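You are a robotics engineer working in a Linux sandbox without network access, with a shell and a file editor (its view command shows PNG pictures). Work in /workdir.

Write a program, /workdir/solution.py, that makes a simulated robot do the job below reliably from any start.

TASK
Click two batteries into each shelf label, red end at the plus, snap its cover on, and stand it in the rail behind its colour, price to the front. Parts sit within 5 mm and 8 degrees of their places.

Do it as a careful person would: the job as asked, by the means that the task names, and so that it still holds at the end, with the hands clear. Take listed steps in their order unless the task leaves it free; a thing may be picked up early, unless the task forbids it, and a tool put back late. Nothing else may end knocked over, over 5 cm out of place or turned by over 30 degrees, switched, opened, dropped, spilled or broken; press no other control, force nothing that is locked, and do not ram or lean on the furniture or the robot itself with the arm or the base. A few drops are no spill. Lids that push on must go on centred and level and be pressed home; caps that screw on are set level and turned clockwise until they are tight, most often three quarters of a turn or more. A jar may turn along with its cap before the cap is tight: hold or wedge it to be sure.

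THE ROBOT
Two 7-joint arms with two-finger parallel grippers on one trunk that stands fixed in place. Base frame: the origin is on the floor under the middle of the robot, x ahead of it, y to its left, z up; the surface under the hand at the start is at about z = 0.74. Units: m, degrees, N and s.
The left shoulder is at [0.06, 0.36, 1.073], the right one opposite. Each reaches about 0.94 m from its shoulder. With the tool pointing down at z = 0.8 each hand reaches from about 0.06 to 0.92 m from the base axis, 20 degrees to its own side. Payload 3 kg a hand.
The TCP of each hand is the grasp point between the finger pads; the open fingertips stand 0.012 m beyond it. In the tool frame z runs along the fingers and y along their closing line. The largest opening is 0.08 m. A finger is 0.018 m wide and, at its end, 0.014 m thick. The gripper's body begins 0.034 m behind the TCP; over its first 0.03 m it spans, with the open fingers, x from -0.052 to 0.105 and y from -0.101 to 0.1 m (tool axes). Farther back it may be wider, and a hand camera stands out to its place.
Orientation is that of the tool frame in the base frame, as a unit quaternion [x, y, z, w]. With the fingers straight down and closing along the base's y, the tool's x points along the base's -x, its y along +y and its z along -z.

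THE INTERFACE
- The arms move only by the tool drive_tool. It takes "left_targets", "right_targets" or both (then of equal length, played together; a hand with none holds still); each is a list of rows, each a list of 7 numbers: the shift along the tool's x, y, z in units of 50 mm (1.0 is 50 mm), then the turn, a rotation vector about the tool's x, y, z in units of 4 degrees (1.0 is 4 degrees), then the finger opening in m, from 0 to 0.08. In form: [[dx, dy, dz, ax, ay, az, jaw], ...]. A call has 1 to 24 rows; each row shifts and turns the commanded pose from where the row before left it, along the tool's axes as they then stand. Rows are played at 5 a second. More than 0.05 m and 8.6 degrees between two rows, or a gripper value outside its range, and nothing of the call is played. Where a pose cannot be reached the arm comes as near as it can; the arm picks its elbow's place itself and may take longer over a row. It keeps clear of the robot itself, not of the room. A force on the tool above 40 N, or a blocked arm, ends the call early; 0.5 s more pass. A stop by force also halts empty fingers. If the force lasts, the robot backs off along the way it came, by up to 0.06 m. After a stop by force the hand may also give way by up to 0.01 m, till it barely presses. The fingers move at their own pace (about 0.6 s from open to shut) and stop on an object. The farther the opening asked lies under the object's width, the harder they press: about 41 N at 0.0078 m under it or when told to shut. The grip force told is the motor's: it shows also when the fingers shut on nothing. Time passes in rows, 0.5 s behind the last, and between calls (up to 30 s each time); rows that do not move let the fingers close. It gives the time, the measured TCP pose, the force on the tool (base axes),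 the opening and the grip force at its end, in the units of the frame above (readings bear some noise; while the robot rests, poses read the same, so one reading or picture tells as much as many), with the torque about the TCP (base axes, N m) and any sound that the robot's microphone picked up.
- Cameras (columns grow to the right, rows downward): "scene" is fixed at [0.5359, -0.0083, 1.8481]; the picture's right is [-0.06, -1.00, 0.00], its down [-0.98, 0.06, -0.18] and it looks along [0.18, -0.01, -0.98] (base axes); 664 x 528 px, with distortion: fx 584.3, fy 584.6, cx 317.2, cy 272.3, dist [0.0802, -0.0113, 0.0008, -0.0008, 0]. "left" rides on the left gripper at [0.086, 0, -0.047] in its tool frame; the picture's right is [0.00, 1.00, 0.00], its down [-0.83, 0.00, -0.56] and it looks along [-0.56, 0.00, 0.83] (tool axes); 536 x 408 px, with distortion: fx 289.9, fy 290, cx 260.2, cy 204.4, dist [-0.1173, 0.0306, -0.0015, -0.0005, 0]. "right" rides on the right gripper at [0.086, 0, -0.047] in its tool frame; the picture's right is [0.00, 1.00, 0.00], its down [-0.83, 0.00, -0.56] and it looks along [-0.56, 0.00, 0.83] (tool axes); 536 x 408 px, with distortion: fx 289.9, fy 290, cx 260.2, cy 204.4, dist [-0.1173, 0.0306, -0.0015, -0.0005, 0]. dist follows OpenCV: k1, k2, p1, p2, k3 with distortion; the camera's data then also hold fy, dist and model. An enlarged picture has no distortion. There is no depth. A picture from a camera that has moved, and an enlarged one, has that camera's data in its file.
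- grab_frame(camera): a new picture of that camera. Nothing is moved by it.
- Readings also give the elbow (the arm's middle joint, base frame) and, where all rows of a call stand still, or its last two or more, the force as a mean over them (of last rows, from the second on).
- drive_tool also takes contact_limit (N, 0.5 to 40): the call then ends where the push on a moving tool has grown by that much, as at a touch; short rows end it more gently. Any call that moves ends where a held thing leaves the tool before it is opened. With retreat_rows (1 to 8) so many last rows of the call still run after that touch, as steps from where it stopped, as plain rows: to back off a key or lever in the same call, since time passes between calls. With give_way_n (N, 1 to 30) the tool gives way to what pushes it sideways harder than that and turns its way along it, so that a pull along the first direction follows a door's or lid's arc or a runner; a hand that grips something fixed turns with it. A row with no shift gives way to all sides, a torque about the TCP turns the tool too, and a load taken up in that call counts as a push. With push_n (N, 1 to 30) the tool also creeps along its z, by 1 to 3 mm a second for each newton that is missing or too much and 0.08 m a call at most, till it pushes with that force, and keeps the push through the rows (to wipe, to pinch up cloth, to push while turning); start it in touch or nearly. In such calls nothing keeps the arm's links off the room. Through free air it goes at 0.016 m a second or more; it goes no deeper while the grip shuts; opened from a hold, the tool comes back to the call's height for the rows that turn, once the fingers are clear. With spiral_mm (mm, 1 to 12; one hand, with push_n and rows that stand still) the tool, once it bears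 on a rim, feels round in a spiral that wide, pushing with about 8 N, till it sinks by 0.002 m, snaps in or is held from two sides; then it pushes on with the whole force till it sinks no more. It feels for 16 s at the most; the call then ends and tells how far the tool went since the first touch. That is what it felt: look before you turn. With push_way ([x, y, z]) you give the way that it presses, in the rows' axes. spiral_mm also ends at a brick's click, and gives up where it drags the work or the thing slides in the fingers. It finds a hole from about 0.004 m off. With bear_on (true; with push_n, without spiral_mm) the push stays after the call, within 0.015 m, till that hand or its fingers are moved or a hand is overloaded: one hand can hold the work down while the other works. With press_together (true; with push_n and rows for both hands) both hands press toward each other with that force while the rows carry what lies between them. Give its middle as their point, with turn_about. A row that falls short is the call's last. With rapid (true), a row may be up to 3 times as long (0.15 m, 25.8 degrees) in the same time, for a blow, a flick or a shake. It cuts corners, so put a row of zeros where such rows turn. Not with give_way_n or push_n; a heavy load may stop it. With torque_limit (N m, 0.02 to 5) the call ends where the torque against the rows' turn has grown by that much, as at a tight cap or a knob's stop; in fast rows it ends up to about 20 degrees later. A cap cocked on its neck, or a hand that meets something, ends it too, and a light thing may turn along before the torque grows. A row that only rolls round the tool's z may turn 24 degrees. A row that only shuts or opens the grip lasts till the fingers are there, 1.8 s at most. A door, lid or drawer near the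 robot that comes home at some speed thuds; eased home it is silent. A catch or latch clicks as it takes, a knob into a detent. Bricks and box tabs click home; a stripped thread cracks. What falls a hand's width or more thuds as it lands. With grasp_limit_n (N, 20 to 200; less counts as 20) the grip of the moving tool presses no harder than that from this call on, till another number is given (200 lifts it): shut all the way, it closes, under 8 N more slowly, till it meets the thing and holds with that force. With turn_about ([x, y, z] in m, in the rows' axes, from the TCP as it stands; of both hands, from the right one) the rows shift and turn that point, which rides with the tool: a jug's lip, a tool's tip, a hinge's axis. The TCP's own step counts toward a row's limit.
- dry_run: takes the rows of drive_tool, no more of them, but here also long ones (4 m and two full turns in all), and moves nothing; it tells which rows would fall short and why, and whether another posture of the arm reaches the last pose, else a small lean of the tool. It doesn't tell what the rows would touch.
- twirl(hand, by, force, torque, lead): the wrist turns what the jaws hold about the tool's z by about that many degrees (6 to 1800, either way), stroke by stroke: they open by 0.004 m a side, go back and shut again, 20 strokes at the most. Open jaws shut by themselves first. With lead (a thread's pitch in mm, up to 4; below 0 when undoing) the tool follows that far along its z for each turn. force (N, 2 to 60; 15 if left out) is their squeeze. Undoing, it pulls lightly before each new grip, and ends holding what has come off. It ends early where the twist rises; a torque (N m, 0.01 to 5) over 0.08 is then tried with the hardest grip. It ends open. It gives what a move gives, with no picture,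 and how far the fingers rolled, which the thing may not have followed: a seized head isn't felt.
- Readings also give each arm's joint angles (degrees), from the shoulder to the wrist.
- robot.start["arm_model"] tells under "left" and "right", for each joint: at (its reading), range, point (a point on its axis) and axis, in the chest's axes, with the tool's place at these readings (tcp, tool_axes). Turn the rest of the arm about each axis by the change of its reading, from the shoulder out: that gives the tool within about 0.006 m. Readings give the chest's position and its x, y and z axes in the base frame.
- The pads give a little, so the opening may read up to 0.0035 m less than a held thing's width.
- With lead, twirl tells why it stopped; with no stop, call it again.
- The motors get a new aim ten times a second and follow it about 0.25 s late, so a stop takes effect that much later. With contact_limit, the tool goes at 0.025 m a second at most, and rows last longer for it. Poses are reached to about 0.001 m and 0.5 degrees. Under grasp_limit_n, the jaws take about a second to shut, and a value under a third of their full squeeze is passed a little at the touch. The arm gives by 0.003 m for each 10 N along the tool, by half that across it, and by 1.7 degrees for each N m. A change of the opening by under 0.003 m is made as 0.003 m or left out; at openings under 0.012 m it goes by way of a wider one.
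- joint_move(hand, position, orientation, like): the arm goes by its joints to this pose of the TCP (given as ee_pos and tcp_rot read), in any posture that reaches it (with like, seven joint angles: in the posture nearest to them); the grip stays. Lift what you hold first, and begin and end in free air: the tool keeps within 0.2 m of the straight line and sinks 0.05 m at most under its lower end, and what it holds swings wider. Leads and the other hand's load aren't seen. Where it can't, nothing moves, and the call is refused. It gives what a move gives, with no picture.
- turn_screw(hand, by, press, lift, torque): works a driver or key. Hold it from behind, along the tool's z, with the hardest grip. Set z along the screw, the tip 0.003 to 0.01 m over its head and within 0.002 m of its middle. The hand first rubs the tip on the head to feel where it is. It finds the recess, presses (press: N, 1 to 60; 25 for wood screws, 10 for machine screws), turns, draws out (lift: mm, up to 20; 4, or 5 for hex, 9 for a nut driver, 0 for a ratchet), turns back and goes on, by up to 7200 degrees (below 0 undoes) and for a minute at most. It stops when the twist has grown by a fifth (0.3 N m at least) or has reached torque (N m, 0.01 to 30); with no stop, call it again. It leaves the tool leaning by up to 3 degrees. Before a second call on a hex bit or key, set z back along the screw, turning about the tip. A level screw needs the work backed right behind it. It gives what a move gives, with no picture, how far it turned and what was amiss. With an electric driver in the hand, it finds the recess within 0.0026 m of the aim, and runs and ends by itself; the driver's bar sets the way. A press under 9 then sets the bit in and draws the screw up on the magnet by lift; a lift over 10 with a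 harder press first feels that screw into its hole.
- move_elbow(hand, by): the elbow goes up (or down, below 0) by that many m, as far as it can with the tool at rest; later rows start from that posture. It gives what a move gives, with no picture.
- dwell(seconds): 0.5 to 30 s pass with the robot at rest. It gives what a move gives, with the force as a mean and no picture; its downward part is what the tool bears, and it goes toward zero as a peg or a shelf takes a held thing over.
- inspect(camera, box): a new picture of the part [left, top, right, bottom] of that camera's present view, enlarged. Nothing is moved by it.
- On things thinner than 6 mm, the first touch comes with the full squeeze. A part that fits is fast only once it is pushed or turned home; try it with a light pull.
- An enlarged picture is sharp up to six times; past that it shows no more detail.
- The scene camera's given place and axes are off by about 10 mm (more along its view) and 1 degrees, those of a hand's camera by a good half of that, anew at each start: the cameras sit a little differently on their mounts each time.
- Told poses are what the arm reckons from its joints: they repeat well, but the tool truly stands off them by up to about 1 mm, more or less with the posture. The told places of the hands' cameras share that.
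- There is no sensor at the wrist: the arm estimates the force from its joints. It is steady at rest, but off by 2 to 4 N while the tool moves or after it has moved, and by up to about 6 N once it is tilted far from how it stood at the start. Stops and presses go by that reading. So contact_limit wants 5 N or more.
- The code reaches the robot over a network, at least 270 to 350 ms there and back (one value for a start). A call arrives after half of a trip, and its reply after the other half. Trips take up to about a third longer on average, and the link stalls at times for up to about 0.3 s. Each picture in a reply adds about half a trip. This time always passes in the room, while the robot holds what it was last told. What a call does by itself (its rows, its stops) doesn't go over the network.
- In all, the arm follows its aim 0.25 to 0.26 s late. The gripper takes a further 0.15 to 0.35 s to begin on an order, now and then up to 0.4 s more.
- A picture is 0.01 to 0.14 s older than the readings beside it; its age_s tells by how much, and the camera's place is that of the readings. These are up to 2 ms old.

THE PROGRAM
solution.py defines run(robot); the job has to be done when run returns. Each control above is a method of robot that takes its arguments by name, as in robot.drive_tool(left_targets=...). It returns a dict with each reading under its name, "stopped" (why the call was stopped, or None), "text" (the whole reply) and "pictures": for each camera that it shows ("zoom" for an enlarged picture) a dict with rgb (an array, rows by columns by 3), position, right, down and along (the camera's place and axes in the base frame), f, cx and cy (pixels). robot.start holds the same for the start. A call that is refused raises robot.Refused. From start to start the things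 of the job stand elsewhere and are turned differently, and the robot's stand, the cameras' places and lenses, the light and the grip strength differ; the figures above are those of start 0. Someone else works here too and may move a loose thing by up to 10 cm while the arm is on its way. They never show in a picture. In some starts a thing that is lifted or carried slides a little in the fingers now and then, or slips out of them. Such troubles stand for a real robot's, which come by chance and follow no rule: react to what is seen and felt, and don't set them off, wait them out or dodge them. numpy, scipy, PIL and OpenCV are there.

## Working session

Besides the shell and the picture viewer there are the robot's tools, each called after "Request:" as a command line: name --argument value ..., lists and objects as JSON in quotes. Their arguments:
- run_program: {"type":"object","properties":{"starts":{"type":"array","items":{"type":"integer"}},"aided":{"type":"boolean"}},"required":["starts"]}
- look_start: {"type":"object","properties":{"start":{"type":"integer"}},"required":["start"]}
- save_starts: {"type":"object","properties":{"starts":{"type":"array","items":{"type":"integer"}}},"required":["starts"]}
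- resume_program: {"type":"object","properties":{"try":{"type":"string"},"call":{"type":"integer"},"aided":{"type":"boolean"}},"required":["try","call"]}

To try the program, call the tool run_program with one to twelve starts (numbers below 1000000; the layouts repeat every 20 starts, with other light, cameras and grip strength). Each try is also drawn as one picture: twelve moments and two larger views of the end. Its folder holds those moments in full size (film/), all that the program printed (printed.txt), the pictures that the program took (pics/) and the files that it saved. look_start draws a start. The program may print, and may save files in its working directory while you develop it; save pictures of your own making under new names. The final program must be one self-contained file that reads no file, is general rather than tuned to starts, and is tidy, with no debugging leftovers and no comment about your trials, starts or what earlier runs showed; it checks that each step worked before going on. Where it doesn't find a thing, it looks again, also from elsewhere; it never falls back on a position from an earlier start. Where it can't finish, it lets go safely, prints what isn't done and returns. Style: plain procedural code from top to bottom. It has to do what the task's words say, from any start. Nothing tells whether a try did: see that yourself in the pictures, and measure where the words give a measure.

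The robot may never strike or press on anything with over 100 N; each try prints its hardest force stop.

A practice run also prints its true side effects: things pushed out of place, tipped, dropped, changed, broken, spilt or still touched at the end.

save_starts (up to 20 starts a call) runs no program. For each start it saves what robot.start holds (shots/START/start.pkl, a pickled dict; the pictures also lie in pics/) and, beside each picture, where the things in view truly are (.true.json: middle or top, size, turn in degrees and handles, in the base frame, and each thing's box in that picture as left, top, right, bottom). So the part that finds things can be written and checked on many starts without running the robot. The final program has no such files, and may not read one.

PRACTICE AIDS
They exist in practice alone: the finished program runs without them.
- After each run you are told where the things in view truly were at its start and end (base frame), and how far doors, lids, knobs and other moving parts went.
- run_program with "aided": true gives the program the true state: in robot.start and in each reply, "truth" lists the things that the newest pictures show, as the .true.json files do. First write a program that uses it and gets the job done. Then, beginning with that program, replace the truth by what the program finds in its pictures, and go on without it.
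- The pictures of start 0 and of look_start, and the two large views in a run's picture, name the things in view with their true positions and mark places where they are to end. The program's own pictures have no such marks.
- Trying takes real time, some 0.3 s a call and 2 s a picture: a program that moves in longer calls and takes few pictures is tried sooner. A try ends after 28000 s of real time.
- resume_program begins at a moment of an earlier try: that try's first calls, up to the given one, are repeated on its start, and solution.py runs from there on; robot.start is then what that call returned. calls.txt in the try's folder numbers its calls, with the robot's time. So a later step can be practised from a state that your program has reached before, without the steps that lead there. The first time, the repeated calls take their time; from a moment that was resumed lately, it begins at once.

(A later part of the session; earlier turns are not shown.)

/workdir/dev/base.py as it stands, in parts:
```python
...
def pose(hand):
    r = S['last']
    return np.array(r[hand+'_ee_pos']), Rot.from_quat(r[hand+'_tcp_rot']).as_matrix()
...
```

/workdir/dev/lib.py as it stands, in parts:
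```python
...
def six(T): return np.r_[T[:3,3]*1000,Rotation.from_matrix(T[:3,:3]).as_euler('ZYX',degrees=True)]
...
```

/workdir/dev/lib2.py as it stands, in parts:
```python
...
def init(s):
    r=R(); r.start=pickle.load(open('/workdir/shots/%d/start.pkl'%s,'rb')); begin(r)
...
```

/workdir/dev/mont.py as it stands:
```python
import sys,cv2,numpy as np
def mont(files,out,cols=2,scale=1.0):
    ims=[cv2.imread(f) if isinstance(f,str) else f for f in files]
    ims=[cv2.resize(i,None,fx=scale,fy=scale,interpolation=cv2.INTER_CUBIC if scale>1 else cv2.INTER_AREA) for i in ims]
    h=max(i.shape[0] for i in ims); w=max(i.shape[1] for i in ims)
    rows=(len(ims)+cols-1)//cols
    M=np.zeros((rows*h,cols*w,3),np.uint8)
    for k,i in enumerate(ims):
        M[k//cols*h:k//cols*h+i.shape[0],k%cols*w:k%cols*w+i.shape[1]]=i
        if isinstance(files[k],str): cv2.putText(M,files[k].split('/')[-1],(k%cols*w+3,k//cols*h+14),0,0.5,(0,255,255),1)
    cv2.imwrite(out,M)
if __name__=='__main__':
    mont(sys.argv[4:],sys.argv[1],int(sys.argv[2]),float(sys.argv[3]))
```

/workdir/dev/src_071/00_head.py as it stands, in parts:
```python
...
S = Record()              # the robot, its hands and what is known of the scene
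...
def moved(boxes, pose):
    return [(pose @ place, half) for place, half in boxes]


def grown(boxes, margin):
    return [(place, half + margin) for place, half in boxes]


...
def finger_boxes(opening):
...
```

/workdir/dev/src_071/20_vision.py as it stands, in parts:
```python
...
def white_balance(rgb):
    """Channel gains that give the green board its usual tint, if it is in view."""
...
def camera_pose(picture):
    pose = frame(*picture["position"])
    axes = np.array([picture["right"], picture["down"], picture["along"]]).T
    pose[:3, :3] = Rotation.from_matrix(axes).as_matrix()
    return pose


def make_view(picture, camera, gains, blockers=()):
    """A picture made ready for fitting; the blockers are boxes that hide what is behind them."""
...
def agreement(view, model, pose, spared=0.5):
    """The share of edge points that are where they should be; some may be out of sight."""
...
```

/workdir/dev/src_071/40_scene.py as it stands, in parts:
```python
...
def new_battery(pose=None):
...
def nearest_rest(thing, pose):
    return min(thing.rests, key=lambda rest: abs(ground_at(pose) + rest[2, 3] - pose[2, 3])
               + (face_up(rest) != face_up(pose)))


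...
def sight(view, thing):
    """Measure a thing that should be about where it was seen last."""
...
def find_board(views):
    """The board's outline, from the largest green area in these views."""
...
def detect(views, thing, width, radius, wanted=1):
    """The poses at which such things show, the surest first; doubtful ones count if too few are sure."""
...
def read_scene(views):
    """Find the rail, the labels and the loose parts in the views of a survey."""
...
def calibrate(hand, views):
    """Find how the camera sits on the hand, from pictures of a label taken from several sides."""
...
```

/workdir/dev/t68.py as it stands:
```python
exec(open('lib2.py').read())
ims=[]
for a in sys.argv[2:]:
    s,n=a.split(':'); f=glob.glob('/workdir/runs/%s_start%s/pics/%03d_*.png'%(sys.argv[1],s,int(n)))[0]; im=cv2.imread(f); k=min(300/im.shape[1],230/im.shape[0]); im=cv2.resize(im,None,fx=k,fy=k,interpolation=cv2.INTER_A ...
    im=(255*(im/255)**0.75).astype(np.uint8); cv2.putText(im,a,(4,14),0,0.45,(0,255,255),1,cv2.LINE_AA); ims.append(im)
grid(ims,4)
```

Request:
run_program --starts '[1053,1054,1055,1056,1057,1058,1059,1060,1061,1062]'

```text
start 1053: the program ran to its end; ended at 817 s after 425 calls; force stops 0; side effects: none; picture: runs/071_start1053/film.png
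truly, at the start (base frame, m): shelf label middle [0.536, -0.21, 0.755], turned 90.0 degrees; shelf label middle [0.536, 0.01, 0.755], turned 90.0 degrees; shelf label middle [0.536, -0.1, 0.755], turned 90.0 degrees; battery middle [0.663, 0.26, 0.761], turned -90.0 degrees; battery middle [0.663, 0.16, 0.761], turned 90.0 degrees; battery cover middle [0.673, -0.36, 0.755], turned -90.0 degrees; battery middle [0.583, 0.26, 0.761], turned 90.0 degrees; battery middle [0.583, 0.16, 0.761], turned -90.0 degrees; battery cover middle [0.567, -0.467, 0.755], turned -173.0 degrees; battery middle [0.503, 0.26, 0.761], turned -90.0 degrees; battery middle [0.503, 0.16, 0.761], turned 90.0 degrees; battery cover middle [0.493, -0.36, 0.755], turned -90.0 degrees; label rail middle [0.678, -0.1, 0.761], turned -90.0 degrees; green kit board middle [0.583, -0.1, 0.749], turned -90.0 degrees; shelf label leaflet middle [0.921, -0.101, 0.873], turned -100.0 degrees
truly, at the end (base frame, m): shelf label middle [0.683, -0.005, 0.798], turned 90.0 degrees; shelf label middle [0.683, -0.1, 0.798], turned 90.0 degrees; shelf label middle [0.683, -0.195, 0.798], turned 90.0 degrees; battery middle [0.689, -0.005, 0.795], turned 90.0 degrees; battery middle [0.69, -0.005, 0.816], turned 90.0 degrees; battery cover middle [0.691, -0.005, 0.806], turned -90.0 degrees; battery middle [0.689, -0.195, 0.795], turned 90.0 degrees; battery middle [0.689, -0.1, 0.795], turned 90.0 degrees; battery cover middle [0.691, -0.195, 0.806], turned 90.0 degrees; battery middle [0.69, -0.195, 0.816], turned 90.0 degrees; battery middle [0.69, -0.1, 0.816], turned 90.0 degrees; battery cover middle [0.691, -0.1, 0.806], turned -90.0 degrees; security tag middle [0.498, -0.79, 0.75], turned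 -110.0 degrees; green kit board middle [0.583, -0.1, 0.749], turned -90.0 degrees

start 1054: the program ran to its end; ended at 1427 s after 694 calls; force stops 0; side effects: none; picture: runs/071_start1054/film.png
truly, at the start (base frame, m): shelf label middle [0.534, -0.173, 0.755], turned -103.0 degrees; shelf label middle [0.533, 0.096, 0.755], turned -169.0 degrees; shelf label middle [0.524, -0.03, 0.755], turned -10.0 degrees; battery middle [0.663, 0.31, 0.761], turned -90.0 degrees; battery middle [0.663, 0.21, 0.761], turned 90.0 degrees; battery cover middle [0.673, -0.31, 0.755], turned -90.0 degrees; battery middle [0.583, 0.31, 0.761], turned 90.0 degrees; battery middle [0.583, 0.21, 0.761], turned -90.0 degrees; battery cover middle [0.584, -0.436, 0.755], turned 18.0 degrees; battery middle [0.503, 0.31, 0.761], turned -90.0 degrees; battery middle [0.503, 0.21, 0.761], turned 90.0 degrees; battery cover middle [0.493, -0.31, 0.755], turned -90.0 degrees; label rail middle [0.678, -0.05, 0.761], turned -90.0 degrees; green kit board middle [0.583, -0.05, 0.749], turned -90.0 degrees; shelf label leaflet middle [0.903, -0.068, 0.873], turned -87.0 degrees
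truly, at the end (base frame, m): shelf label middle [0.683, 0.045, 0.798], turned 90.0 degrees; shelf label middle [0.683, -0.05, 0.798], turned 90.0 degrees; shelf label middle [0.683, -0.146, 0.798], turned 90.0 degrees; battery middle [0.689, 0.045, 0.795], turned 90.0 degrees; battery middle [0.69, 0.045, 0.816], turned 90.0 degrees; battery cover middle [0.691, 0.045, 0.806], turned -90.0 degrees; battery cover middle [0.691, -0.146, 0.806], turned -90.0 degrees; battery cover middle [0.691, -0.05, 0.806], turned -90.0 degrees; security tag middle [0.498, -0.74, 0.75], turned -110.0 degrees
Looking again: the cover is not where it was.
Looking again: the yellow label has slipped out of the right hand.
Looking again: the battery has slipped out of the left hand.
Looking again: the fingers did not close on the battery.
Looking again: the fingers met something on the way to the battery.
Looking again: the fingers met something on the way to the battery.
Looking again: the fingers did not close on the battery.
Looking again: the fingers did not close on the battery.
Looking again: the fingers did not close on the battery.

start 1055: the program ran to its end; ended at 861 s after 453 calls; force stops 0; side effects: none; picture: runs/071_start1055/film.png
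truly, at the start (base frame, m): shelf label middle [0.686, -0.21, 0.755], turned 90.0 degrees; shelf label middle [0.681, -0.004, 0.755], turned -92.0 degrees; shelf label middle [0.705, -0.103, 0.755], turned 140.0 degrees; battery middle [0.813, 0.26, 0.761], turned -90.0 degrees; battery middle [0.813, 0.16, 0.761], turned 90.0 degrees; battery cover middle [0.823, -0.36, 0.755], turned -90.0 degrees; battery middle [0.733, 0.26, 0.761], turned 90.0 degrees; battery middle [0.733, 0.16, 0.761], turned -90.0 degrees; battery cover middle [0.723, -0.396, 0.755], turned -9.0 degrees; battery middle [0.653, 0.26, 0.761], turned -90.0 degrees; battery middle [0.653, 0.16, 0.761], turned 90.0 degrees; battery cover middle [0.643, -0.36, 0.755], turned -90.0 degrees; green kit board middle [0.733, -0.1, 0.749], turned -90.0 degrees; label rail middle [0.828, -0.1, 0.761], turned -90.0 degrees
truly, at the end (base frame, m): shelf label middle [0.833, -0.005, 0.798], turned 90.0 degrees; shelf label middle [0.833, -0.1, 0.798], turned 90.0 degrees; shelf label middle [0.833, -0.194, 0.798], turned 90.0 degrees; battery middle [0.84, -0.005, 0.816], turned 90.0 degrees; battery middle [0.839, -0.005, 0.795], turned 89.0 degrees; battery cover middle [0.841, -0.005, 0.806], turned -90.0 degrees; battery cover middle [0.841, -0.194, 0.806], turned -90.0 degrees; battery cover middle [0.841, -0.1, 0.806], turned -90.0 degrees
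Looking again: the teal label has slipped out of the left hand.

start 1056: the program ran to its end; ended at 822 s after 429 calls; force stops 0; side effects: none; picture: runs/071_start1056/film.png
truly, at the start (base frame, m): shelf label middle [0.581, -0.269, 0.755], turned -94.0 degrees; shelf label middle [0.58, -0.013, 0.755], turned -6.0 degrees; shelf label middle [0.586, -0.15, 0.755], turned 90.0 degrees; battery middle [0.713, 0.21, 0.761], turned -90.0 degrees; battery middle [0.713, 0.11, 0.761], turned 90.0 degrees; battery cover middle [0.723, -0.41, 0.755], turned -90.0 degrees; battery middle [0.633, 0.21, 0.761], turned 90.0 degrees; battery middle [0.633, 0.11, 0.761], turned -90.0 degrees; battery cover middle [0.642, -0.447, 0.755], turned 146.0 degrees; battery middle [0.553, 0.21, 0.761], turned -90.0 degrees; battery middle [0.553, 0.11, 0.761], turned 90.0 degrees; battery cover middle [0.543, -0.41, 0.755], turned -90.0 degrees; green kit board middle [0.633, -0.15, 0.749], turned -90.0 degrees; label rail middle [0.728, -0.15, 0.761], turned -90.0 degrees; shelf label leaflet middle [0.938, -0.132, 0.873], turned -84.0 degrees
truly, at the end (base frame, m): shelf label middle [0.733, -0.054, 0.798], turned 90.0 degrees; shelf label middle [0.733, -0.149, 0.798], turned 90.0 degrees; shelf label middle [0.733, -0.244, 0.798], turned 90.0 degrees; battery middle [0.739, -0.054, 0.795], turned 90.0 degrees; battery middle [0.74, -0.054, 0.816], turned 90.0 degrees; battery cover middle [0.741, -0.054, 0.806], turned -90.0 degrees; battery middle [0.739, -0.244, 0.795], turned 90.0 degrees; battery middle [0.74, -0.244, 0.816], turned 90.0 degrees; battery cover middle [0.741, -0.244, 0.806], turned 90.0 degrees; battery middle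 [0.739, -0.149, 0.795], turned 90.0 degrees; battery middle [0.74, -0.149, 0.816], turned 90.0 degrees; battery cover middle [0.741, -0.149, 0.806], turned -90.0 degrees; green kit board middle [0.633, -0.15, 0.749], turned -90.0 degrees

start 1057: the program ran to its end; ended at 1176 s after 586 calls; force stops 0; side effects: none; picture: runs/071_start1057/film.png
truly, at the start (base frame, m): shelf label middle [0.536, -0.36, 0.755], turned 90.0 degrees; shelf label middle [0.545, -0.109, 0.755], turned 46.0 degrees; shelf label middle [0.549, -0.241, 0.755], turned 2.0 degrees; battery middle [0.663, 0.11, 0.761], turned -90.0 degrees; battery middle [0.663, 0.01, 0.761], turned 90.0 degrees; battery cover middle [0.673, -0.51, 0.755], turned -90.0 degrees; battery middle [0.583, 0.11, 0.761], turned 90.0 degrees; battery middle [0.583, 0.01, 0.761], turned -90.0 degrees; battery cover middle [0.583, -0.61, 0.755], turned -90.0 degrees; battery middle [0.503, 0.11, 0.761], turned -90.0 degrees; battery middle [0.503, 0.01, 0.761], turned 90.0 degrees; battery cover middle [0.493, -0.51, 0.755], turned -90.0 degrees; green kit board middle [0.583, -0.25, 0.749], turned -90.0 degrees; label rail middle [0.678, -0.25, 0.761], turned -90.0 degrees; shelf label leaflet middle [0.912, -0.276, 0.873], turned -79.0 degrees
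truly, at the end (base frame, m): shelf label middle [0.683, -0.155, 0.798], turned 90.0 degrees; shelf label middle [0.683, -0.25, 0.798], turned 90.0 degrees; shelf label middle [0.683, -0.345, 0.798], turned 90.0 degrees; battery middle [0.689, -0.155, 0.795], turned 90.0 degrees; battery middle [0.69, -0.155, 0.816], turned 90.0 degrees; battery cover middle [0.692, -0.345, 0.806], turned 90.0 degrees; battery middle [0.689, -0.345, 0.795], turned 90.0 degrees; battery middle [0.69, -0.345, 0.816], turned 90.0 degrees; battery cover middle [0.691, -0.155, 0.806], turned -90.0 degrees; battery cover middle [0.691, -0.25, 0.806], turned -90.0 degrees; green kit board middle [0.583, -0.25, 0.749], turned -90.0 degrees; label rail middle [0.678, -0.25, 0.761], turned -90.0 degrees
Looking again: the yellow label has slipped out of the right hand.
Looking again: the teal label is not where it was.
Looking again: the cover has slipped out of the right hand.

start 1058: the program ran to its end; ended at 824 s after 425 calls; force stops 0; side effects: none; picture: runs/071_start1058/film.png
truly, at the start (base frame, m): shelf label middle [0.576, -0.287, 0.755], turned 61.0 degrees; shelf label middle [0.586, -0.09, 0.755], turned 90.0 degrees; shelf label middle [0.586, -0.2, 0.755], turned 90.0 degrees; battery middle [0.713, 0.16, 0.761], turned -90.0 degrees; battery middle [0.713, 0.06, 0.761], turned 90.0 degrees; battery cover middle [0.723, -0.46, 0.755], turned -90.0 degrees; battery middle [0.633, 0.16, 0.761], turned 90.0 degrees; battery middle [0.633, 0.06, 0.761], turned -90.0 degrees; battery cover middle [0.64, -0.509, 0.755], turned -16.0 degrees; battery middle [0.553, 0.16, 0.761], turned -90.0 degrees; battery middle [0.553, 0.06, 0.761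], turned 90.0 degrees; battery cover middle [0.543, -0.46, 0.755], turned -90.0 degrees; green kit board middle [0.633, -0.2, 0.749], turned -90.0 degrees; label rail middle [0.728, -0.2, 0.761], turned -90.0 degrees
truly, at the end (base frame, m): shelf label middle [0.733, -0.105, 0.798], turned 90.0 degrees; shelf label middle [0.733, -0.199, 0.798], turned 90.0 degrees; shelf label middle [0.733, -0.294, 0.798], turned 90.0 degrees; battery middle [0.739, -0.105, 0.795], turned 90.0 degrees; battery middle [0.74, -0.105, 0.816], turned 90.0 degrees; battery cover middle [0.741, -0.105, 0.806], turned -90.0 degrees; battery middle [0.739, -0.294, 0.795], turned 90.0 degrees; battery middle [0.74, -0.294, 0.816], turned 90.0 degrees; battery cover middle [0.741, -0.294, 0.806], turned -90.0 degrees; battery middle [0.739, -0.199, 0.795], turned 90.0 degrees; battery middle [0.74, -0.199, 0.816], turned 90.0 degrees; battery cover middle [0.741, -0.199, 0.806], turned -90.0 degrees; green kit board middle [0.633, -0.2, 0.749], turned -90.0 degrees; label rail middle [0.728, -0.2, 0.761], turned -90.0 degrees

start 1059: the program ran to its end; ended at 1332 s after 662 calls; force stops 0; side effects: none; picture: runs/071_start1059/film.png
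truly, at the start (base frame, m): shelf label middle [0.686, -0.26, 0.755], turned 90.0 degrees; shelf label middle [0.7, -0.066, 0.755], turned -178.0 degrees; shelf label middle [0.686, -0.15, 0.755], turned 90.0 degrees; battery middle [0.813, 0.21, 0.761], turned -90.0 degrees; battery middle [0.813, 0.11, 0.761], turned 90.0 degrees; battery cover middle [0.823, -0.41, 0.755], turned -90.0 degrees; battery middle [0.733, 0.21, 0.761], turned 90.0 degrees; battery middle [0.733, 0.11, 0.761], turned -90.0 degrees; battery cover middle [0.743, -0.539, 0.755], turned -104.0 degrees; battery middle [0.653, 0.21, 0.761], turned -90.0 degrees; battery middle [0.653, 0.11, 0.761], turned 90.0 degrees; battery cover middle [0.643, -0.41, 0.755], turned -90.0 degrees; green kit board middle [0.733, -0.15, 0.749], turned -90.0 degrees; label rail middle [0.828, -0.15, 0.761], turned -90.0 degrees
truly, at the end (base frame, m): shelf label middle [0.833, -0.055, 0.798], turned 90.0 degrees; shelf label middle [0.833, -0.149, 0.798], turned 90.0 degrees; shelf label middle [0.833, -0.245, 0.798], turned 90.0 degrees; battery cover middle [0.842, -0.245, 0.806], turned -90.0 degrees; battery cover middle [0.841, -0.055, 0.806], turned -90.0 degrees; battery cover middle [0.842, -0.149, 0.806], turned -90.0 degrees
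Looking again: the cover has slipped out of the right hand.
Looking again: the cover is not where it was.
Looking again: the teal label has slipped out of the right hand.
Looking again: the pink label has slipped out of the left hand.

start 1060: the program ran to its end; ended at 821 s after 428 calls; force stops 0; side effects: none; picture: runs/071_start1060/film.png
truly, at the start (base frame, m): shelf label middle [0.699, -0.201, 0.755], turned 154.0 degrees; shelf label middle [0.7, 0.026, 0.755], turned 81.0 degrees; shelf label middle [0.686, -0.1, 0.755], turned 90.0 degrees; battery middle [0.813, 0.26, 0.761], turned -90.0 degrees; battery middle [0.813, 0.16, 0.761], turned 90.0 degrees; battery cover middle [0.826, -0.377, 0.755], turned 46.0 degrees; battery middle [0.733, 0.26, 0.761], turned 90.0 degrees; battery middle [0.733, 0.16, 0.761], turned -90.0 degrees; battery cover middle [0.733, -0.46, 0.755], turned -90.0 degrees; battery middle [0.653, 0.26, 0.761], turned -90.0 degrees; battery middle [0.653, 0.16, 0.761], turned 90.0 degrees; battery cover middle [0.643, -0.36, 0.755], turned -90.0 degrees; green kit board middle [0.733, -0.1, 0.749], turned -90.0 degrees; label rail middle [0.828, -0.1, 0.761], turned -90.0 degrees
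truly, at the end (base frame, m): shelf label middle [0.833, -0.004, 0.798], turned 90.0 degrees; shelf label middle [0.833, -0.1, 0.798], turned 90.0 degrees; shelf label middle [0.833, -0.194, 0.798], turned 90.0 degrees; battery middle [0.84, -0.004, 0.816], turned 90.0 degrees; battery middle [0.839, -0.004, 0.795], turned 90.0 degrees; battery cover middle [0.841, -0.004, 0.806], turned -90.0 degrees; battery middle [0.839, -0.194, 0.795], turned 90.0 degrees; battery middle [0.839, -0.1, 0.795], turned 90.0 degrees; battery cover middle [0.841, -0.194, 0.806], turned -90.0 degrees; battery middle [0.84, -0.194, 0.816], turned 90.0 degrees; battery middle [0.84, -0.1, 0.816], turned 90.0 degrees; battery cover middle [0.841, -0.1, 0.806], turned -90.0 degrees

start 1061: the program ran to its end; ended at 1024 s after 521 calls; force stops 0; side effects: none; picture: runs/071_start1061/film.png
truly, at the start (base frame, m): shelf label middle [0.586, -0.26, 0.755], turned 90.0 degrees; shelf label middle [0.586, -0.04, 0.755], turned 90.0 degrees; shelf label middle [0.586, -0.15, 0.755], turned 90.0 degrees; battery middle [0.713, 0.21, 0.761], turned -90.0 degrees; battery middle [0.713, 0.11, 0.761], turned 90.0 degrees; battery cover middle [0.723, -0.41, 0.755], turned -90.0 degrees; battery middle [0.633, 0.21, 0.761], turned 90.0 degrees; battery middle [0.633, 0.11, 0.761], turned -90.0 degrees; battery cover middle [0.635, -0.545, 0.755], turned 105.0 degrees; battery middle [0.553, 0.21, 0.761], turned -90.0 degrees; battery middle [0.553, 0.11, 0.761], turned 90.0 degrees; battery cover middle [0.543, -0.41, 0.755], turned -90.0 degrees; label rail middle [0.728, -0.15, 0.761], turned -90.0 degrees; green kit board middle [0.633, -0.15, 0.749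], turned -90.0 degrees; shelf label leaflet middle [0.955, -0.221, 0.873], turned -101.0 degrees
truly, at the end (base frame, m): shelf label middle [0.733, -0.055, 0.798], turned 90.0 degrees; shelf label middle [0.733, -0.15, 0.798], turned 90.0 degrees; shelf label middle [0.733, -0.245, 0.798], turned 90.0 degrees; battery middle [0.739, -0.055, 0.795], turned 90.0 degrees; battery middle [0.74, -0.055, 0.816], turned 90.0 degrees; battery cover middle [0.741, -0.245, 0.805], turned -90.0 degrees; battery middle [0.739, -0.245, 0.795], turned 90.0 degrees; battery middle [0.739, -0.15, 0.795], turned 90.0 degrees; battery cover middle [0.741, -0.055, 0.806], turned 90.0 degrees; battery middle [0.74, -0.245, 0.816], turned 90.0 degrees; battery middle [0.74, -0.15, 0.816], turned 90.0 degrees; battery cover middle [0.741, -0.15, 0.805], turned -90.0 degrees; green kit board middle [0.633, -0.15, 0.749], turned -90.0 degrees
Looking again: the battery has slipped out of the left hand.

start 1062: the program ran to its end; ended at 797 s after 421 calls; force stops 0; side effects: none; picture: runs/071_start1062/film.png
truly, at the start (base frame, m): shelf label middle [0.678, -0.164, 0.755], turned 157.0 degrees; shelf label middle [0.686, 0.06, 0.755], turned 90.0 degrees; shelf label middle [0.686, -0.05, 0.755], turned 90.0 degrees; battery middle [0.813, 0.31, 0.761], turned -90.0 degrees; battery middle [0.813, 0.21, 0.761], turned 90.0 degrees; battery cover middle [0.823, -0.31, 0.755], turned -90.0 degrees; battery middle [0.733, 0.31, 0.761], turned 90.0 degrees; battery middle [0.733, 0.21, 0.761], turned -90.0 degrees; battery cover middle [0.728, -0.355, 0.755], turned 54.0 degrees; battery middle [0.653, 0.31, 0.761], turned -90.0 degrees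; battery middle [0.653, 0.21, 0.761], turned 90.0 degrees; battery cover middle [0.643, -0.31, 0.755], turned -90.0 degrees; green kit board middle [0.733, -0.05, 0.749], turned -90.0 degrees; label rail middle [0.828, -0.05, 0.761], turned -90.0 degrees
truly, at the end (base frame, m): shelf label middle [0.833, 0.046, 0.798], turned 90.0 degrees; shelf label middle [0.833, -0.05, 0.798], turned 90.0 degrees; shelf label middle [0.833, -0.145, 0.798], turned 90.0 degrees; battery middle [0.84, 0.046, 0.816], turned 90.0 degrees; battery middle [0.839, 0.046, 0.795], turned 90.0 degrees; battery cover middle [0.841, 0.046, 0.806], turned -90.0 degrees; battery middle [0.839, -0.145, 0.795], turned 90.0 degrees; battery middle [0.84, -0.145, 0.816], turned 90.0 degrees; battery cover middle [0.841, -0.145, 0.806], turned -90.0 degrees; battery middle [0.839, -0.05, 0.795], turned 90.0 degrees; battery middle [0.84, -0.05, 0.816], turned 90.0 degrees; battery cover middle [0.841, -0.05, 0.806], turned -90.0 degrees
```

```bash
cd /workdir; md5sum solution.py dev/final_071.py; cd dev; python3 t66.py 071 m1.png 1053 1054 1055 1056 1057; python3 t66.py 071 m2.png 1058 1059 1060 1061 1062; cd ../runs; grep grab_frame 071_start1054/calls.txt | awk '{printf "%s ", $1}'; echo; ls 071_start1054/pics | grep png | tr '\n' ' '
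```

```text
37866c5e1a80409eb051fdb65bcfcb67  solution.py
37866c5e1a80409eb051fdb65bcfcb67  dev/final_071.py
1 2 3 6 8 11 13 94 96 99 101 184 186 189 191 430 432 435 437 457 459 462 464 482 484 487 489 506 508 511 513 533 535 538 540 560 562 565 567 587 589 592 594 
000_left.png 000_right.png 000_scene.png 001_scene.png 002_left.png 003_right.png 007_left.png 009_left.png 013_right.png 016_right.png 019_zoom.png 021_zoom.png 024_zoom.png 026_zoom.png 029_zoom.png 032_zoom.png 037_zoom.png 040_zoom.png 042_zoom.png 045_zoom.png 047_zoom.png 051_zoom.png 054_zoom.png 064_zoom.png 073_zoom.png 079_zoom.png 082_zoom.png 091_zoom.png 100_zoom.png 106_zoom.png 111_zoom.png 117_left.png 119_left.png 123_right.png 125_right.png 128_zoom.png 130_zoom.png 134_zoom.png 138_zoom.png 140_zoom.png 142_zoom.png 147_zoom.png 149_zoom.png 151_zoom.png 153_zoom.png 156_zoom.png 167_zoom.png 175_zoom.png 183_zoom.png 188_zoom.png 199_zoom.png 218_left.png 220_left.png 223_right.png 225_right.png 228_zoom.png 230_zoom.png 234_zoom.png 237_zoom.png 239_zoom.png 244_zoom.png 246_zoom.png 248_zoom.png 250_zoom.png 252_zoom.png 263_zoom.png 276_zoom.png 285_zoom.png 287_zoom.png 296_zoom.png 308_zoom.png 317_zoom.png 325_zoom.png 331_zoom.png 333_zoom.png 341_zoom.png 350_zoom.png 355_zoom.png 358_zoom.png 366_zoom.png 375_zoom.png 382_zoom.png 386_zoom.png 397_zoom.png 410_zoom.png 418_zoom.png 421_zoom.png 429_zoom.png 440_zoom.png 449_zoom.png 458_zoom.png 463_zoom.png 465_zoom.png 478_left.png 481_left.png 484_right.png 486_right.png 488_zoom.png 490_zoom.png 494_zoom.png 496_zoom.png 507_left.png 509_left.png 512_right.png 514_right.png 516_zoom.png 518_zoom.png 522_zoom.png 524_zoom.png 533_left.png 535_left.png 538_right.png 540_right.png 542_zoom.png 544_zoom.png 548_zoom.png 551_zoom.png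 558_left.png 560_left.png 563_right.png 565_right.png 567_zoom.png 569_zoom.png 573_zoom.png 576_zoom.png 586_left.png 588_left.png 591_right.png 593_right.png 595_zoom.png 597_zoom.png 601_zoom.png 604_zoom.png 614_left.png 616_left.png 619_right.png 621_right.png 623_zoom.png 625_zoom.png 629_zoom.png 632_zoom.png 642_left.png 644_left.png 647_right.png 649_right.png 651_zoom.png 653_zoom.png 657_zoom.png 659_zoom.png 669_zoom.png 677_zoom.png 682_zoom.png 685_zoom.png 693_zoom.png 701_zoom.png 708_zoom.png 712_zoom.png 722_zoom.png 734_zoom.png 743_zoom.png 745_zoom.png 747_zoom.png 749_zoom.png 
```

View /workdir/m1.png

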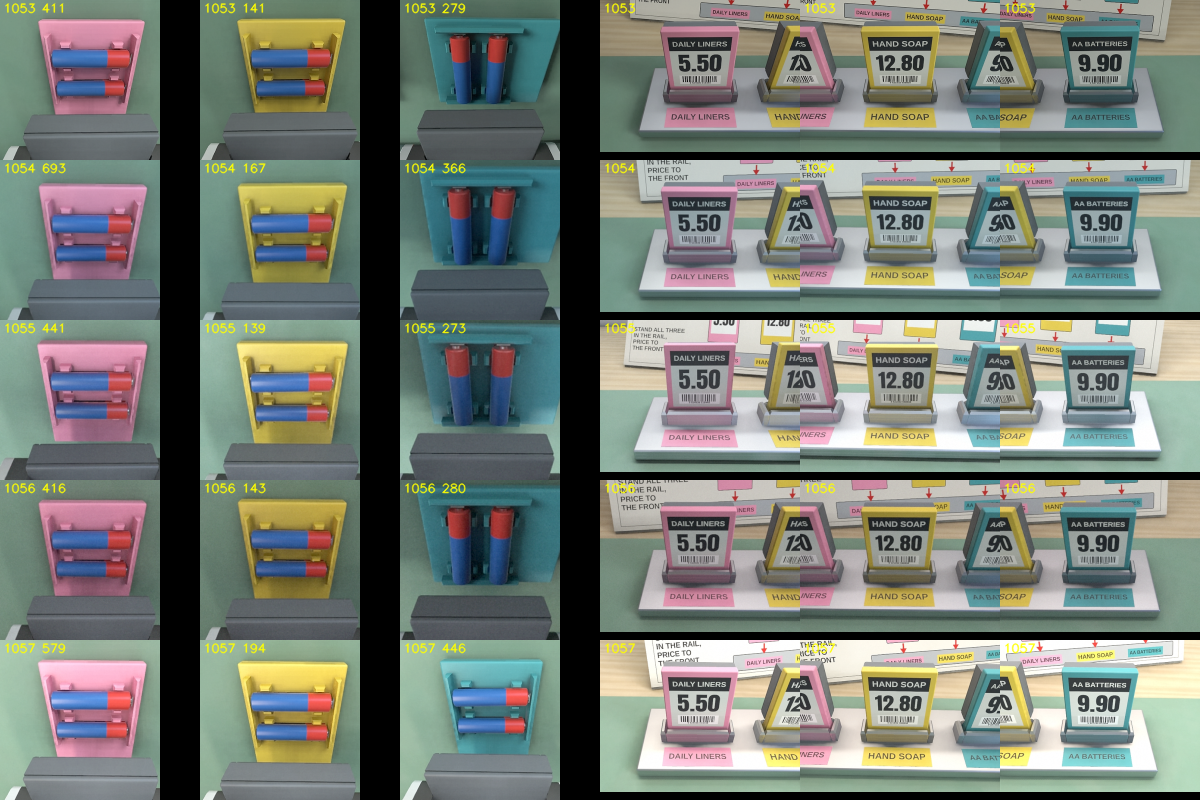

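View /workdir/m2.png

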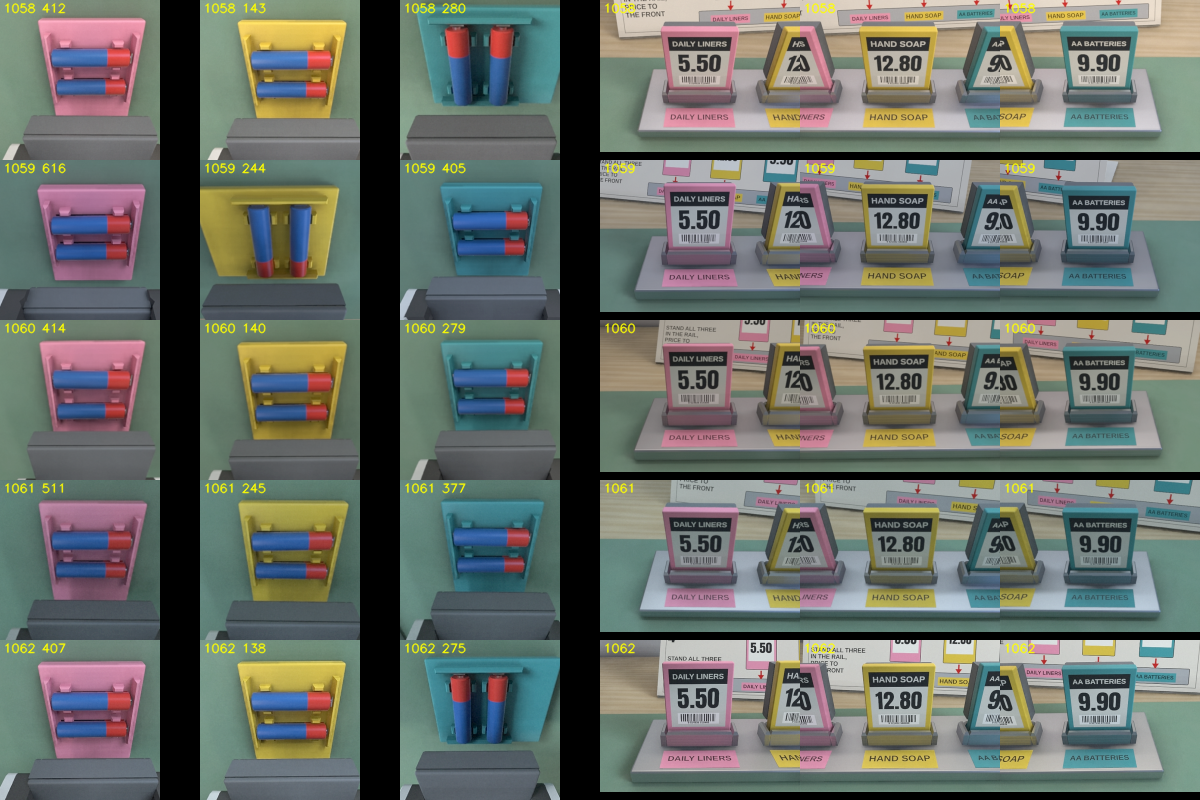

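```bash
cd /workdir/dev; python3 t68.py 071 1054:465 1054:478 1054:494 1054:496 1054:524 1054:551 1054:576 1054:604 1054:632 1054:642 1054:657 1054:659; sed -n '446,456p;473,481p' ../runs/071_start1054/calls.txt | tr '\n' ';'
```

```text
446 912.7 s drive_tool;447 913.1 s inspect;448 915.3 s drive_tool;449 917.0 s drive_tool;450 918.5 s drive_tool;451 919.6 s drive_tool;452 921.2 s drive_tool;453 923.1 s drive_tool;454 924.8 s drive_tool;455 928.5 s drive_tool;456 930.6 s drive_tool;473 968.6 s drive_tool;474 969.0 s inspect;475 971.2 s drive_tool;476 972.8 s drive_tool;477 974.4 s drive_tool;478 976.1 s drive_tool;479 980.0 s drive_tool;480 981.7 s joint_move;481 984.0 s drive_tool;
```

View /workdir/m1.png

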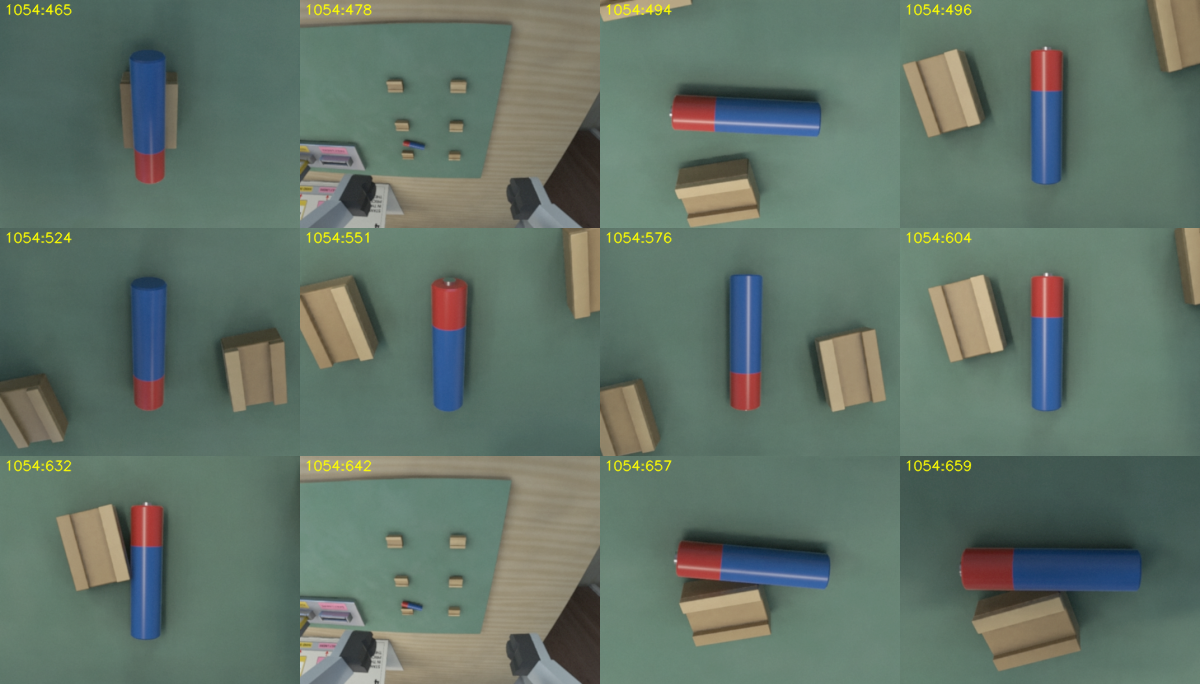

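```bash
cd /workdir/dev; cat lib2.py; echo -----; cat t67.py; echo ----; cat ../runs/071_start1054/pics/496_zoom.json | head -50
```

```text
exec(open('lib.py').read())
class R: pass
def init(s):
    r=R(); r.start=pickle.load(open('/workdir/shots/%d/start.pkl'%s,'rb')); begin(r)
def offline(run,ns,ref,state={},cal=True):
    init(run[1]%20); views=[]
    for n in ns:
        v=ld(run,n); v.hand=getattr(S,v.d['hand']); v.hand.mount=v.d['mount']; views.append(v)
    if cal:
        for n in range(ref,ref+30):
            v=ld(run,n); getattr(S,v.d['hand']).mount=v.d['mount']
    else: S.board_top=0.748
    for v in views: v.camera=v.tool@v.hand.mount
    for l in S.labels:
        if l.tone in state: equip(l,*state[l.tone][:2]); l.done=state[l.tone][2]
    t=time.time(); find_board(views); read_scene(views)
    print(run,ns,'cal' if cal else 'raw','%.1fs'%(time.time()-t),S.orders[0] if len(S.orders)==1 else 'open','batt',len(S.batteries),'labels',[l.pose is not None for l in S.labels],'covers',[six(c.pose)[:4].round().tolist() for c in S.covers],'rail',six(S.labels[1].tag.pose)[:4])
import re
def prep(run,n,state={}):
    init(run[1]%20); v=ld(run,n)
    for l in S.labels:
        l.pose=v.things.get(l.name); l.tag.pose=v.things.get(l.tag.name)
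        if l.tone in state: equip(l,*state[l.tone])
    return v
def test(v,t):
    t0=time.time(); g=six(t.pose)
    try: sight(v,t); print(g,'->',six(t.pose),'%.2f %.1fs'%(agreement(v,t.model,t.pose),time.time()-t0))
    except Setback as e: print(g,e)
    name={'battery':'battery','cover':'battery cover'}.get(t.kind,'shelf label')
    tr=min([x for x in v.d['truth'] if x['name']==name],key=lambda x:norm(np.array(x['centre'])-t.pose[:3,3])); print('   truth',tr['centre'],tr['yaw'],tr['tilt'])
def near(v,k,xy): return min([p for kk,p in v.d['things'] if kk==k],key=lambda p:norm(p[:2,3]-xy))
import json
def fromrun(d,n,calrun,hand,width):
    "a view from the pics folder of a final-build try, with the mount of a dev run on the same start"
    f=glob.glob('/workdir/runs/%s/pics/%03d_*.png'%(d,n))[0]; j=json.load(open(f[:-4]+'.json')); j['rgb']=cv2.imread(f)[:,:,::-1].copy()
    vs=[ld(calrun,k) for k in range(1,34)]; first=[v for v in vs if v.d['hand']==hand][0]; last=[v for v in vs if v.d['hand']==hand][-1]
    tool=camera_pose(j)@inv(first.d['mount'])
    view=make_view(j,tool@last.d['mount'],last.d['gains'],grown(moved(finger_boxes(width),tool),0.0015)); view.tool=tool; view.d=dict(pic=j); view.things=last.things
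    return view
-----
exec(open('lib2.py').read())
from multiprocessing import Pool
def views(d):
    out=[]
    for f in sorted(glob.glob(d+'/pics/*_zoom.png'),key=lambda f:int(f.split('/')[-1].split('_')[0])):
        j=json.load(open(f[:-4]+'.json')); j['rgb']=cv2.imread(f)[:,:,::-1].copy()
        v=make_view(j,camera_pose(j),white_balance(j['rgb'])); t=v.tones; v.d=dict(pic=j); v.n=int(f.split('/')[-1].split('_')[0])
        n,lab,st,c=cv2.connectedComponentsWithStats(cv2.morphologyEx((t[...,4]>0.5).astype(np.uint8),cv2.MORPH_OPEN,np.ones((5,5))))
        big=sorted([k for k in range(1,n) if st[k,4]>900],key=lambda k:-st[k,4])[:2]
        if len(big)==2 and norm(c[big[0]]-c[big[1]])<2.2*np.sqrt(st[big[0],4]) and st[big[1],4]>0.5*st[big[0],4]:
            m=c[big].mean(0); r=int(2.6*np.sqrt(st[big[0],4])); x0,y0=max(0,int(m[0])-r),max(0,int(m[1])-r)
            col=t[y0:y0+2*r,x0:x0+2*r,:3].mean((0,1))
            if col.max()>0.08:
                ray=v.camera[:3,:3]@np.r_[(m-v.centre)/v.f,1]; v.spot=v.camera[:3,3]+ray*(0.763-v.camera[2,3])/ray[2]
                out.append((col.argmax(),v))
    return out
def one(d):
    init(0); S.board_top=0.748; res=[]
    vs=views(d)
    for k in range(3):
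        mine=[v for c,v in vs if c==k][-2:]; l=equip(new_label(COLOURS[k]),[0,1],False); got=[]
        for v in mine:
            best=(None,0)
            for h in (0,-0.012,0.012,-0.024,0.024):
                for g in search(v,l,frame(z=h),v.spot,0.04): best=surest([best,fit(v,l.model,g,(0.01,)*3,(3,3,8),0.006)])
                if best[1]>0.8: break
            if best[1]>0.55:
                plate=label_model(l.tone); plate=Record(edges=slab(PLATE,l.tone,0.0015).edges,boxes=l.model.boxes)
                got.append((v,fit(v,plate,best[0],(0.003,)*3,(1,1,2),0.002)[0]))
        if not got: continue
        for bay in (0,1):
            x=np.zeros(6); sp=np.r_[0.001,0.001,0.001,1e-6,np.radians(8),np.radians(4)]
            for reach in (0.003,0.002,0.001):
                ms=[(v,p@battery_seat(bay),match_edges(past(v,moved(label_model(l.tone).boxes[1:],p)),battery_model(),p@battery_seat(bay)@nudge(x*sp),reach)) for v,p in got]
                x=least_squares(lambda x:np.r_[np.concatenate([0.5*softened(misfit(v,m,p@nudge(x*sp))[m.found]) for v,p,m in ms if m is not None]),x],x).x
            s=x*sp; res.append((d.split('/')[-1],l.tone,bay,[v.n for v,_ in got],s[:3]*1000,np.degrees(s[4:])))
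    return res
if __name__=='__main__':
    ds=sorted(sum([glob.glob('/workdir/runs/%s*'%a) for a in sys.argv[1:]],[]))
    with Pool(2) as p: R=sum(p.map(one,ds),[])
    pickle.dump(R,open('/tmp/t67.pkl','wb'))
    A=np.array([r[5] for r in R]); print(len(R),'pitch,yaw mean',A.mean(0),'sd',A.std(0),'pcts',np.percentile(norm(A,axis=1),(50,90,97,100)))
    for r in sorted(R,key=lambda r:-norm(r[5]))[:10]: print(*r)
----
{"position": [0.629, 0.2111, 0.8881], "right": [-0.9628, 0.2702, 0.0006], "down": [0.2621, 0.9333, 0.2456], "along": [0.0658, 0.2367, -0.9694], "f": 684.0, "cx": 273.2, "cy": 295.1, "age_s": 0.097}
```

```bash
cd /workdir/dev; head -c 900 lib.py; cat > lib3.py <<'EOF'
exec(open('lib2.py').read())
def picfiles(d): return {int(f.split('/')[-1].split('_')[0]):f for f in sorted(glob.glob('/workdir/runs/%s/pics/*.png'%d)) if 'scene' not in f and '/000_' not in f}
def rec(d,n,hand,width=0.08):
    f=picfiles(d)[n]; j=json.load(open(f[:-4]+'.json')); j['rgb']=cv2.imread(f)[:,:,::-1].copy()
    tool=camera_pose(j)@inv(hand.told)
    if hand.gains is None: hand.gains=white_balance(j['rgb'])
    v=make_view(j,tool@hand.mount,hand.gains,grown(moved(finger_boxes(width),tool),0.0015)); v.hand,v.tool,v.d=hand,tool,dict(pic=j); return v
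def recal(d):
    "calibrate both hands anew from the pictures of a try"
    init(int(d.split('start')[1])%20); S.variation=0
    for h in S.hands: h.told=h.mount.copy()
    fs=picfiles(d); ns=sorted(fs); k=[i for i,n in enumerate(ns) if 'zoom' in fs[n]][0]
    views=[rec(d,n,S.left if 'left' in fs[n].split('/')[-1] else S.right) for n in ns[k-4:k]]; find_board(views)
    it=iter(ns[k:k+12]); g=globals(); keep={n:g[n] for n in ('travel','make_room_for','look')}
    g['travel']=g['make_room_for']=lambda *a:None; g['look']=lambda h,*a:rec(d,next(it),h)
    for h in (S.right,S.left): calibrate(h,views)
    g.update(keep); read_scene(views); return views
EOF
cat > t69.py <<'EOF'
exec(open('lib3.py').read())
d='071_start1054'; recal(d); print('top',S.board_top,[h.level for h in S.hands])
for b in S.batteries: print(six(b.pose))
for l in S.labels: l.pose=None
S.covers=[]; S.batteries=[]
for sv,close in (((478,481),(494,496)),((507,509),(522,524)),((533,535),(548,551)),((558,560),(573,576)),((586,588),(601,604)),((614,616),(629,632)),((642,644),(657,659))):
    ps=detect([rec(d,n,S.left) for n in sv],new_battery(),0.004,0.02,1); p=min(ps,key=lambda p:norm(p[:2,3]-(0.64,0.21))); print('survey',six(p))
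    b=new_battery(p)
    for n in close:
        v=rec(d,n,S.left,0.08 if n==close[0] else 0.0185); sight(v,b); print('   ',n,six(b.pose),'%.2f'%agreement(v,b.model,b.pose),'perched',abs(b.pose[2,3]-S.board_top-nearest_rest(b,b.pose)[2,3])>0.001,'tool',six(v.tool))
EOF
python3 t69.py
```

```text
import glob,sys,pickle,time
sys.path.insert(0,'/workdir/dev')
from mont import mont
for _f in sorted(glob.glob('/workdir/dev/src/*.py')): exec(compile(open(_f).read(),_f,'exec'))
np.set_printoptions(precision=2,suppress=True,linewidth=170)
def overlay(view,items,text=''):
    im=np.clip(255*(np.clip(view.rgb,0,255)/255)**0.8,0,255).astype(np.uint8)[:,:,::-1].copy()
    for model,pose in items:
        m=match_edges(view,model,pose,0.001)
        if m is None: continue
        ok=m.found&(np.abs(misfit(view,m,pose))<2.5)
        for p,o in zip(project(view,carry(pose,m.points)),ok):
            cv2.circle(im,(int(p[0]*16),int(p[1]*16)),20,(0,255,0) if o else (0,0,255),-1,cv2.LINE_AA,4)
    cv2.putText(im,text,(4,16),0,0.55,(0,255,255),1,cv2.LINE_AA)
    return im
def toneimg(view):
    pal=np.array([[200,120,255],[0,230,255],[200,200,0],[0,0,255],[255,60,0],[70,70,70],[90,90,90],[60,130,6top 0.7483019200589172 [np.float64(0.7487826713331402), np.float64(0.7478211687846941)]
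[583.33 307.8  761.5   89.61   0.    -0.  ]
[503.38 309.36 761.5  -89.48   0.     0.  ]
[506.44 204.73 753.55  90.37   0.    -0.  ]
[663.89 308.56 761.5  -90.43   0.     0.  ]
[663.18 207.89 761.5   87.36   0.    -0.  ]
[583.04 209.51 761.5  -90.04   0.     0.  ]
survey [ 624.98  228.37  761.5  -104.71    0.      0.  ]
    494 [ 634.    225.32  753.55 -105.6    -0.     -0.  ] 0.98 perched False tool [ 616.52  231.52  847.47  167.14    0.04 -179.87]
    496 [ 633.2   225.42  753.55 -105.64    0.     -0.  ] 0.98 perched False tool [ 646.71  273.73  813.61 -105.69  -19.96 -179.99]
survey [ 624.35  228.54  761.5  -104.57   -0.      0.  ]
    522 [ 631.74  225.05  753.55 -103.82    0.     -0.  ] 0.97 perched False tool [621.82 226.87 848.74 146.59   0.09 179.74]
    524 [ 631.22  224.63  753.55 -104.01   -0.      0.  ] 0.95 perched False tool [ 624.93  200.53  819.28   76.33    0.32 -179.94]
survey [ 630.59  225.19  753.55 -103.09    0.      0.  ]
    548 [ 631.61  225.46  753.55 -103.73   -0.     -0.  ] 0.98 perched False tool [ 613.26  230.67  849.46 -173.18    0.04 -179.75]
    551 [ 631.03  225.28  753.55 -103.96   -0.     -0.  ] 0.94 perched False tool [ 637.8   250.45  819.08 -103.25   -0.01 -179.94]
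survey [ 623.27  227.84  761.5  -103.54    0.      0.  ]
    573 [ 631.38  225.1   753.55 -103.72    0.     -0.  ] 0.98 perched False tool [ 613.84  229.61  848.08  166.75    0.12 -179.85]
    576 [ 631.16  225.03  753.55 -103.89   -0.      0.  ] 0.95 perched False tool [618.21 177.24 812.07  76.24 -20.   179.91]
survey [ 633.54  226.13  761.5  -103.84   -0.     -0.  ]
    601 [ 640.17  223.16  753.55 -104.19    0.      0.  ] 0.94 perched False tool [ 624.4   227.43  847.39  146.73   -0.14 -179.65]
    604 [ 640.18  223.02  753.55 -104.1     0.     -0.  ] 0.98 perched False tool [ 653.18  271.76  812.34 -103.96  -19.76 -179.86]
survey [ 649.05  220.43  753.55 -102.32   -0.     -0.  ]
    629 [ 649.13  220.82  753.55 -103.44   -0.     -0.  ] 0.98 perched False tool [ 630.58  225.93  847.46 -173.18   -0.16 -179.84]
    632 [ 648.81  220.66  753.55 -103.7     0.     -0.  ] 0.98 perched False tool [ 660.18  269.5   812.91 -103.31  -19.87 -179.92]
survey [ 640.41  222.16  761.5  -108.78   -0.     -0.  ]
    657 [ 648.98  220.43  753.55 -108.59    0.     -0.  ] 0.98 perched False tool [ 636.24  221.97  847.88  166.63    0.19 -179.79]
    659 [ 649.11  220.52  753.55 -108.82   -0.     -0.  ] 0.98 perched False tool [673.15 212.4  817.25 161.17  -0.03 179.84]
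```

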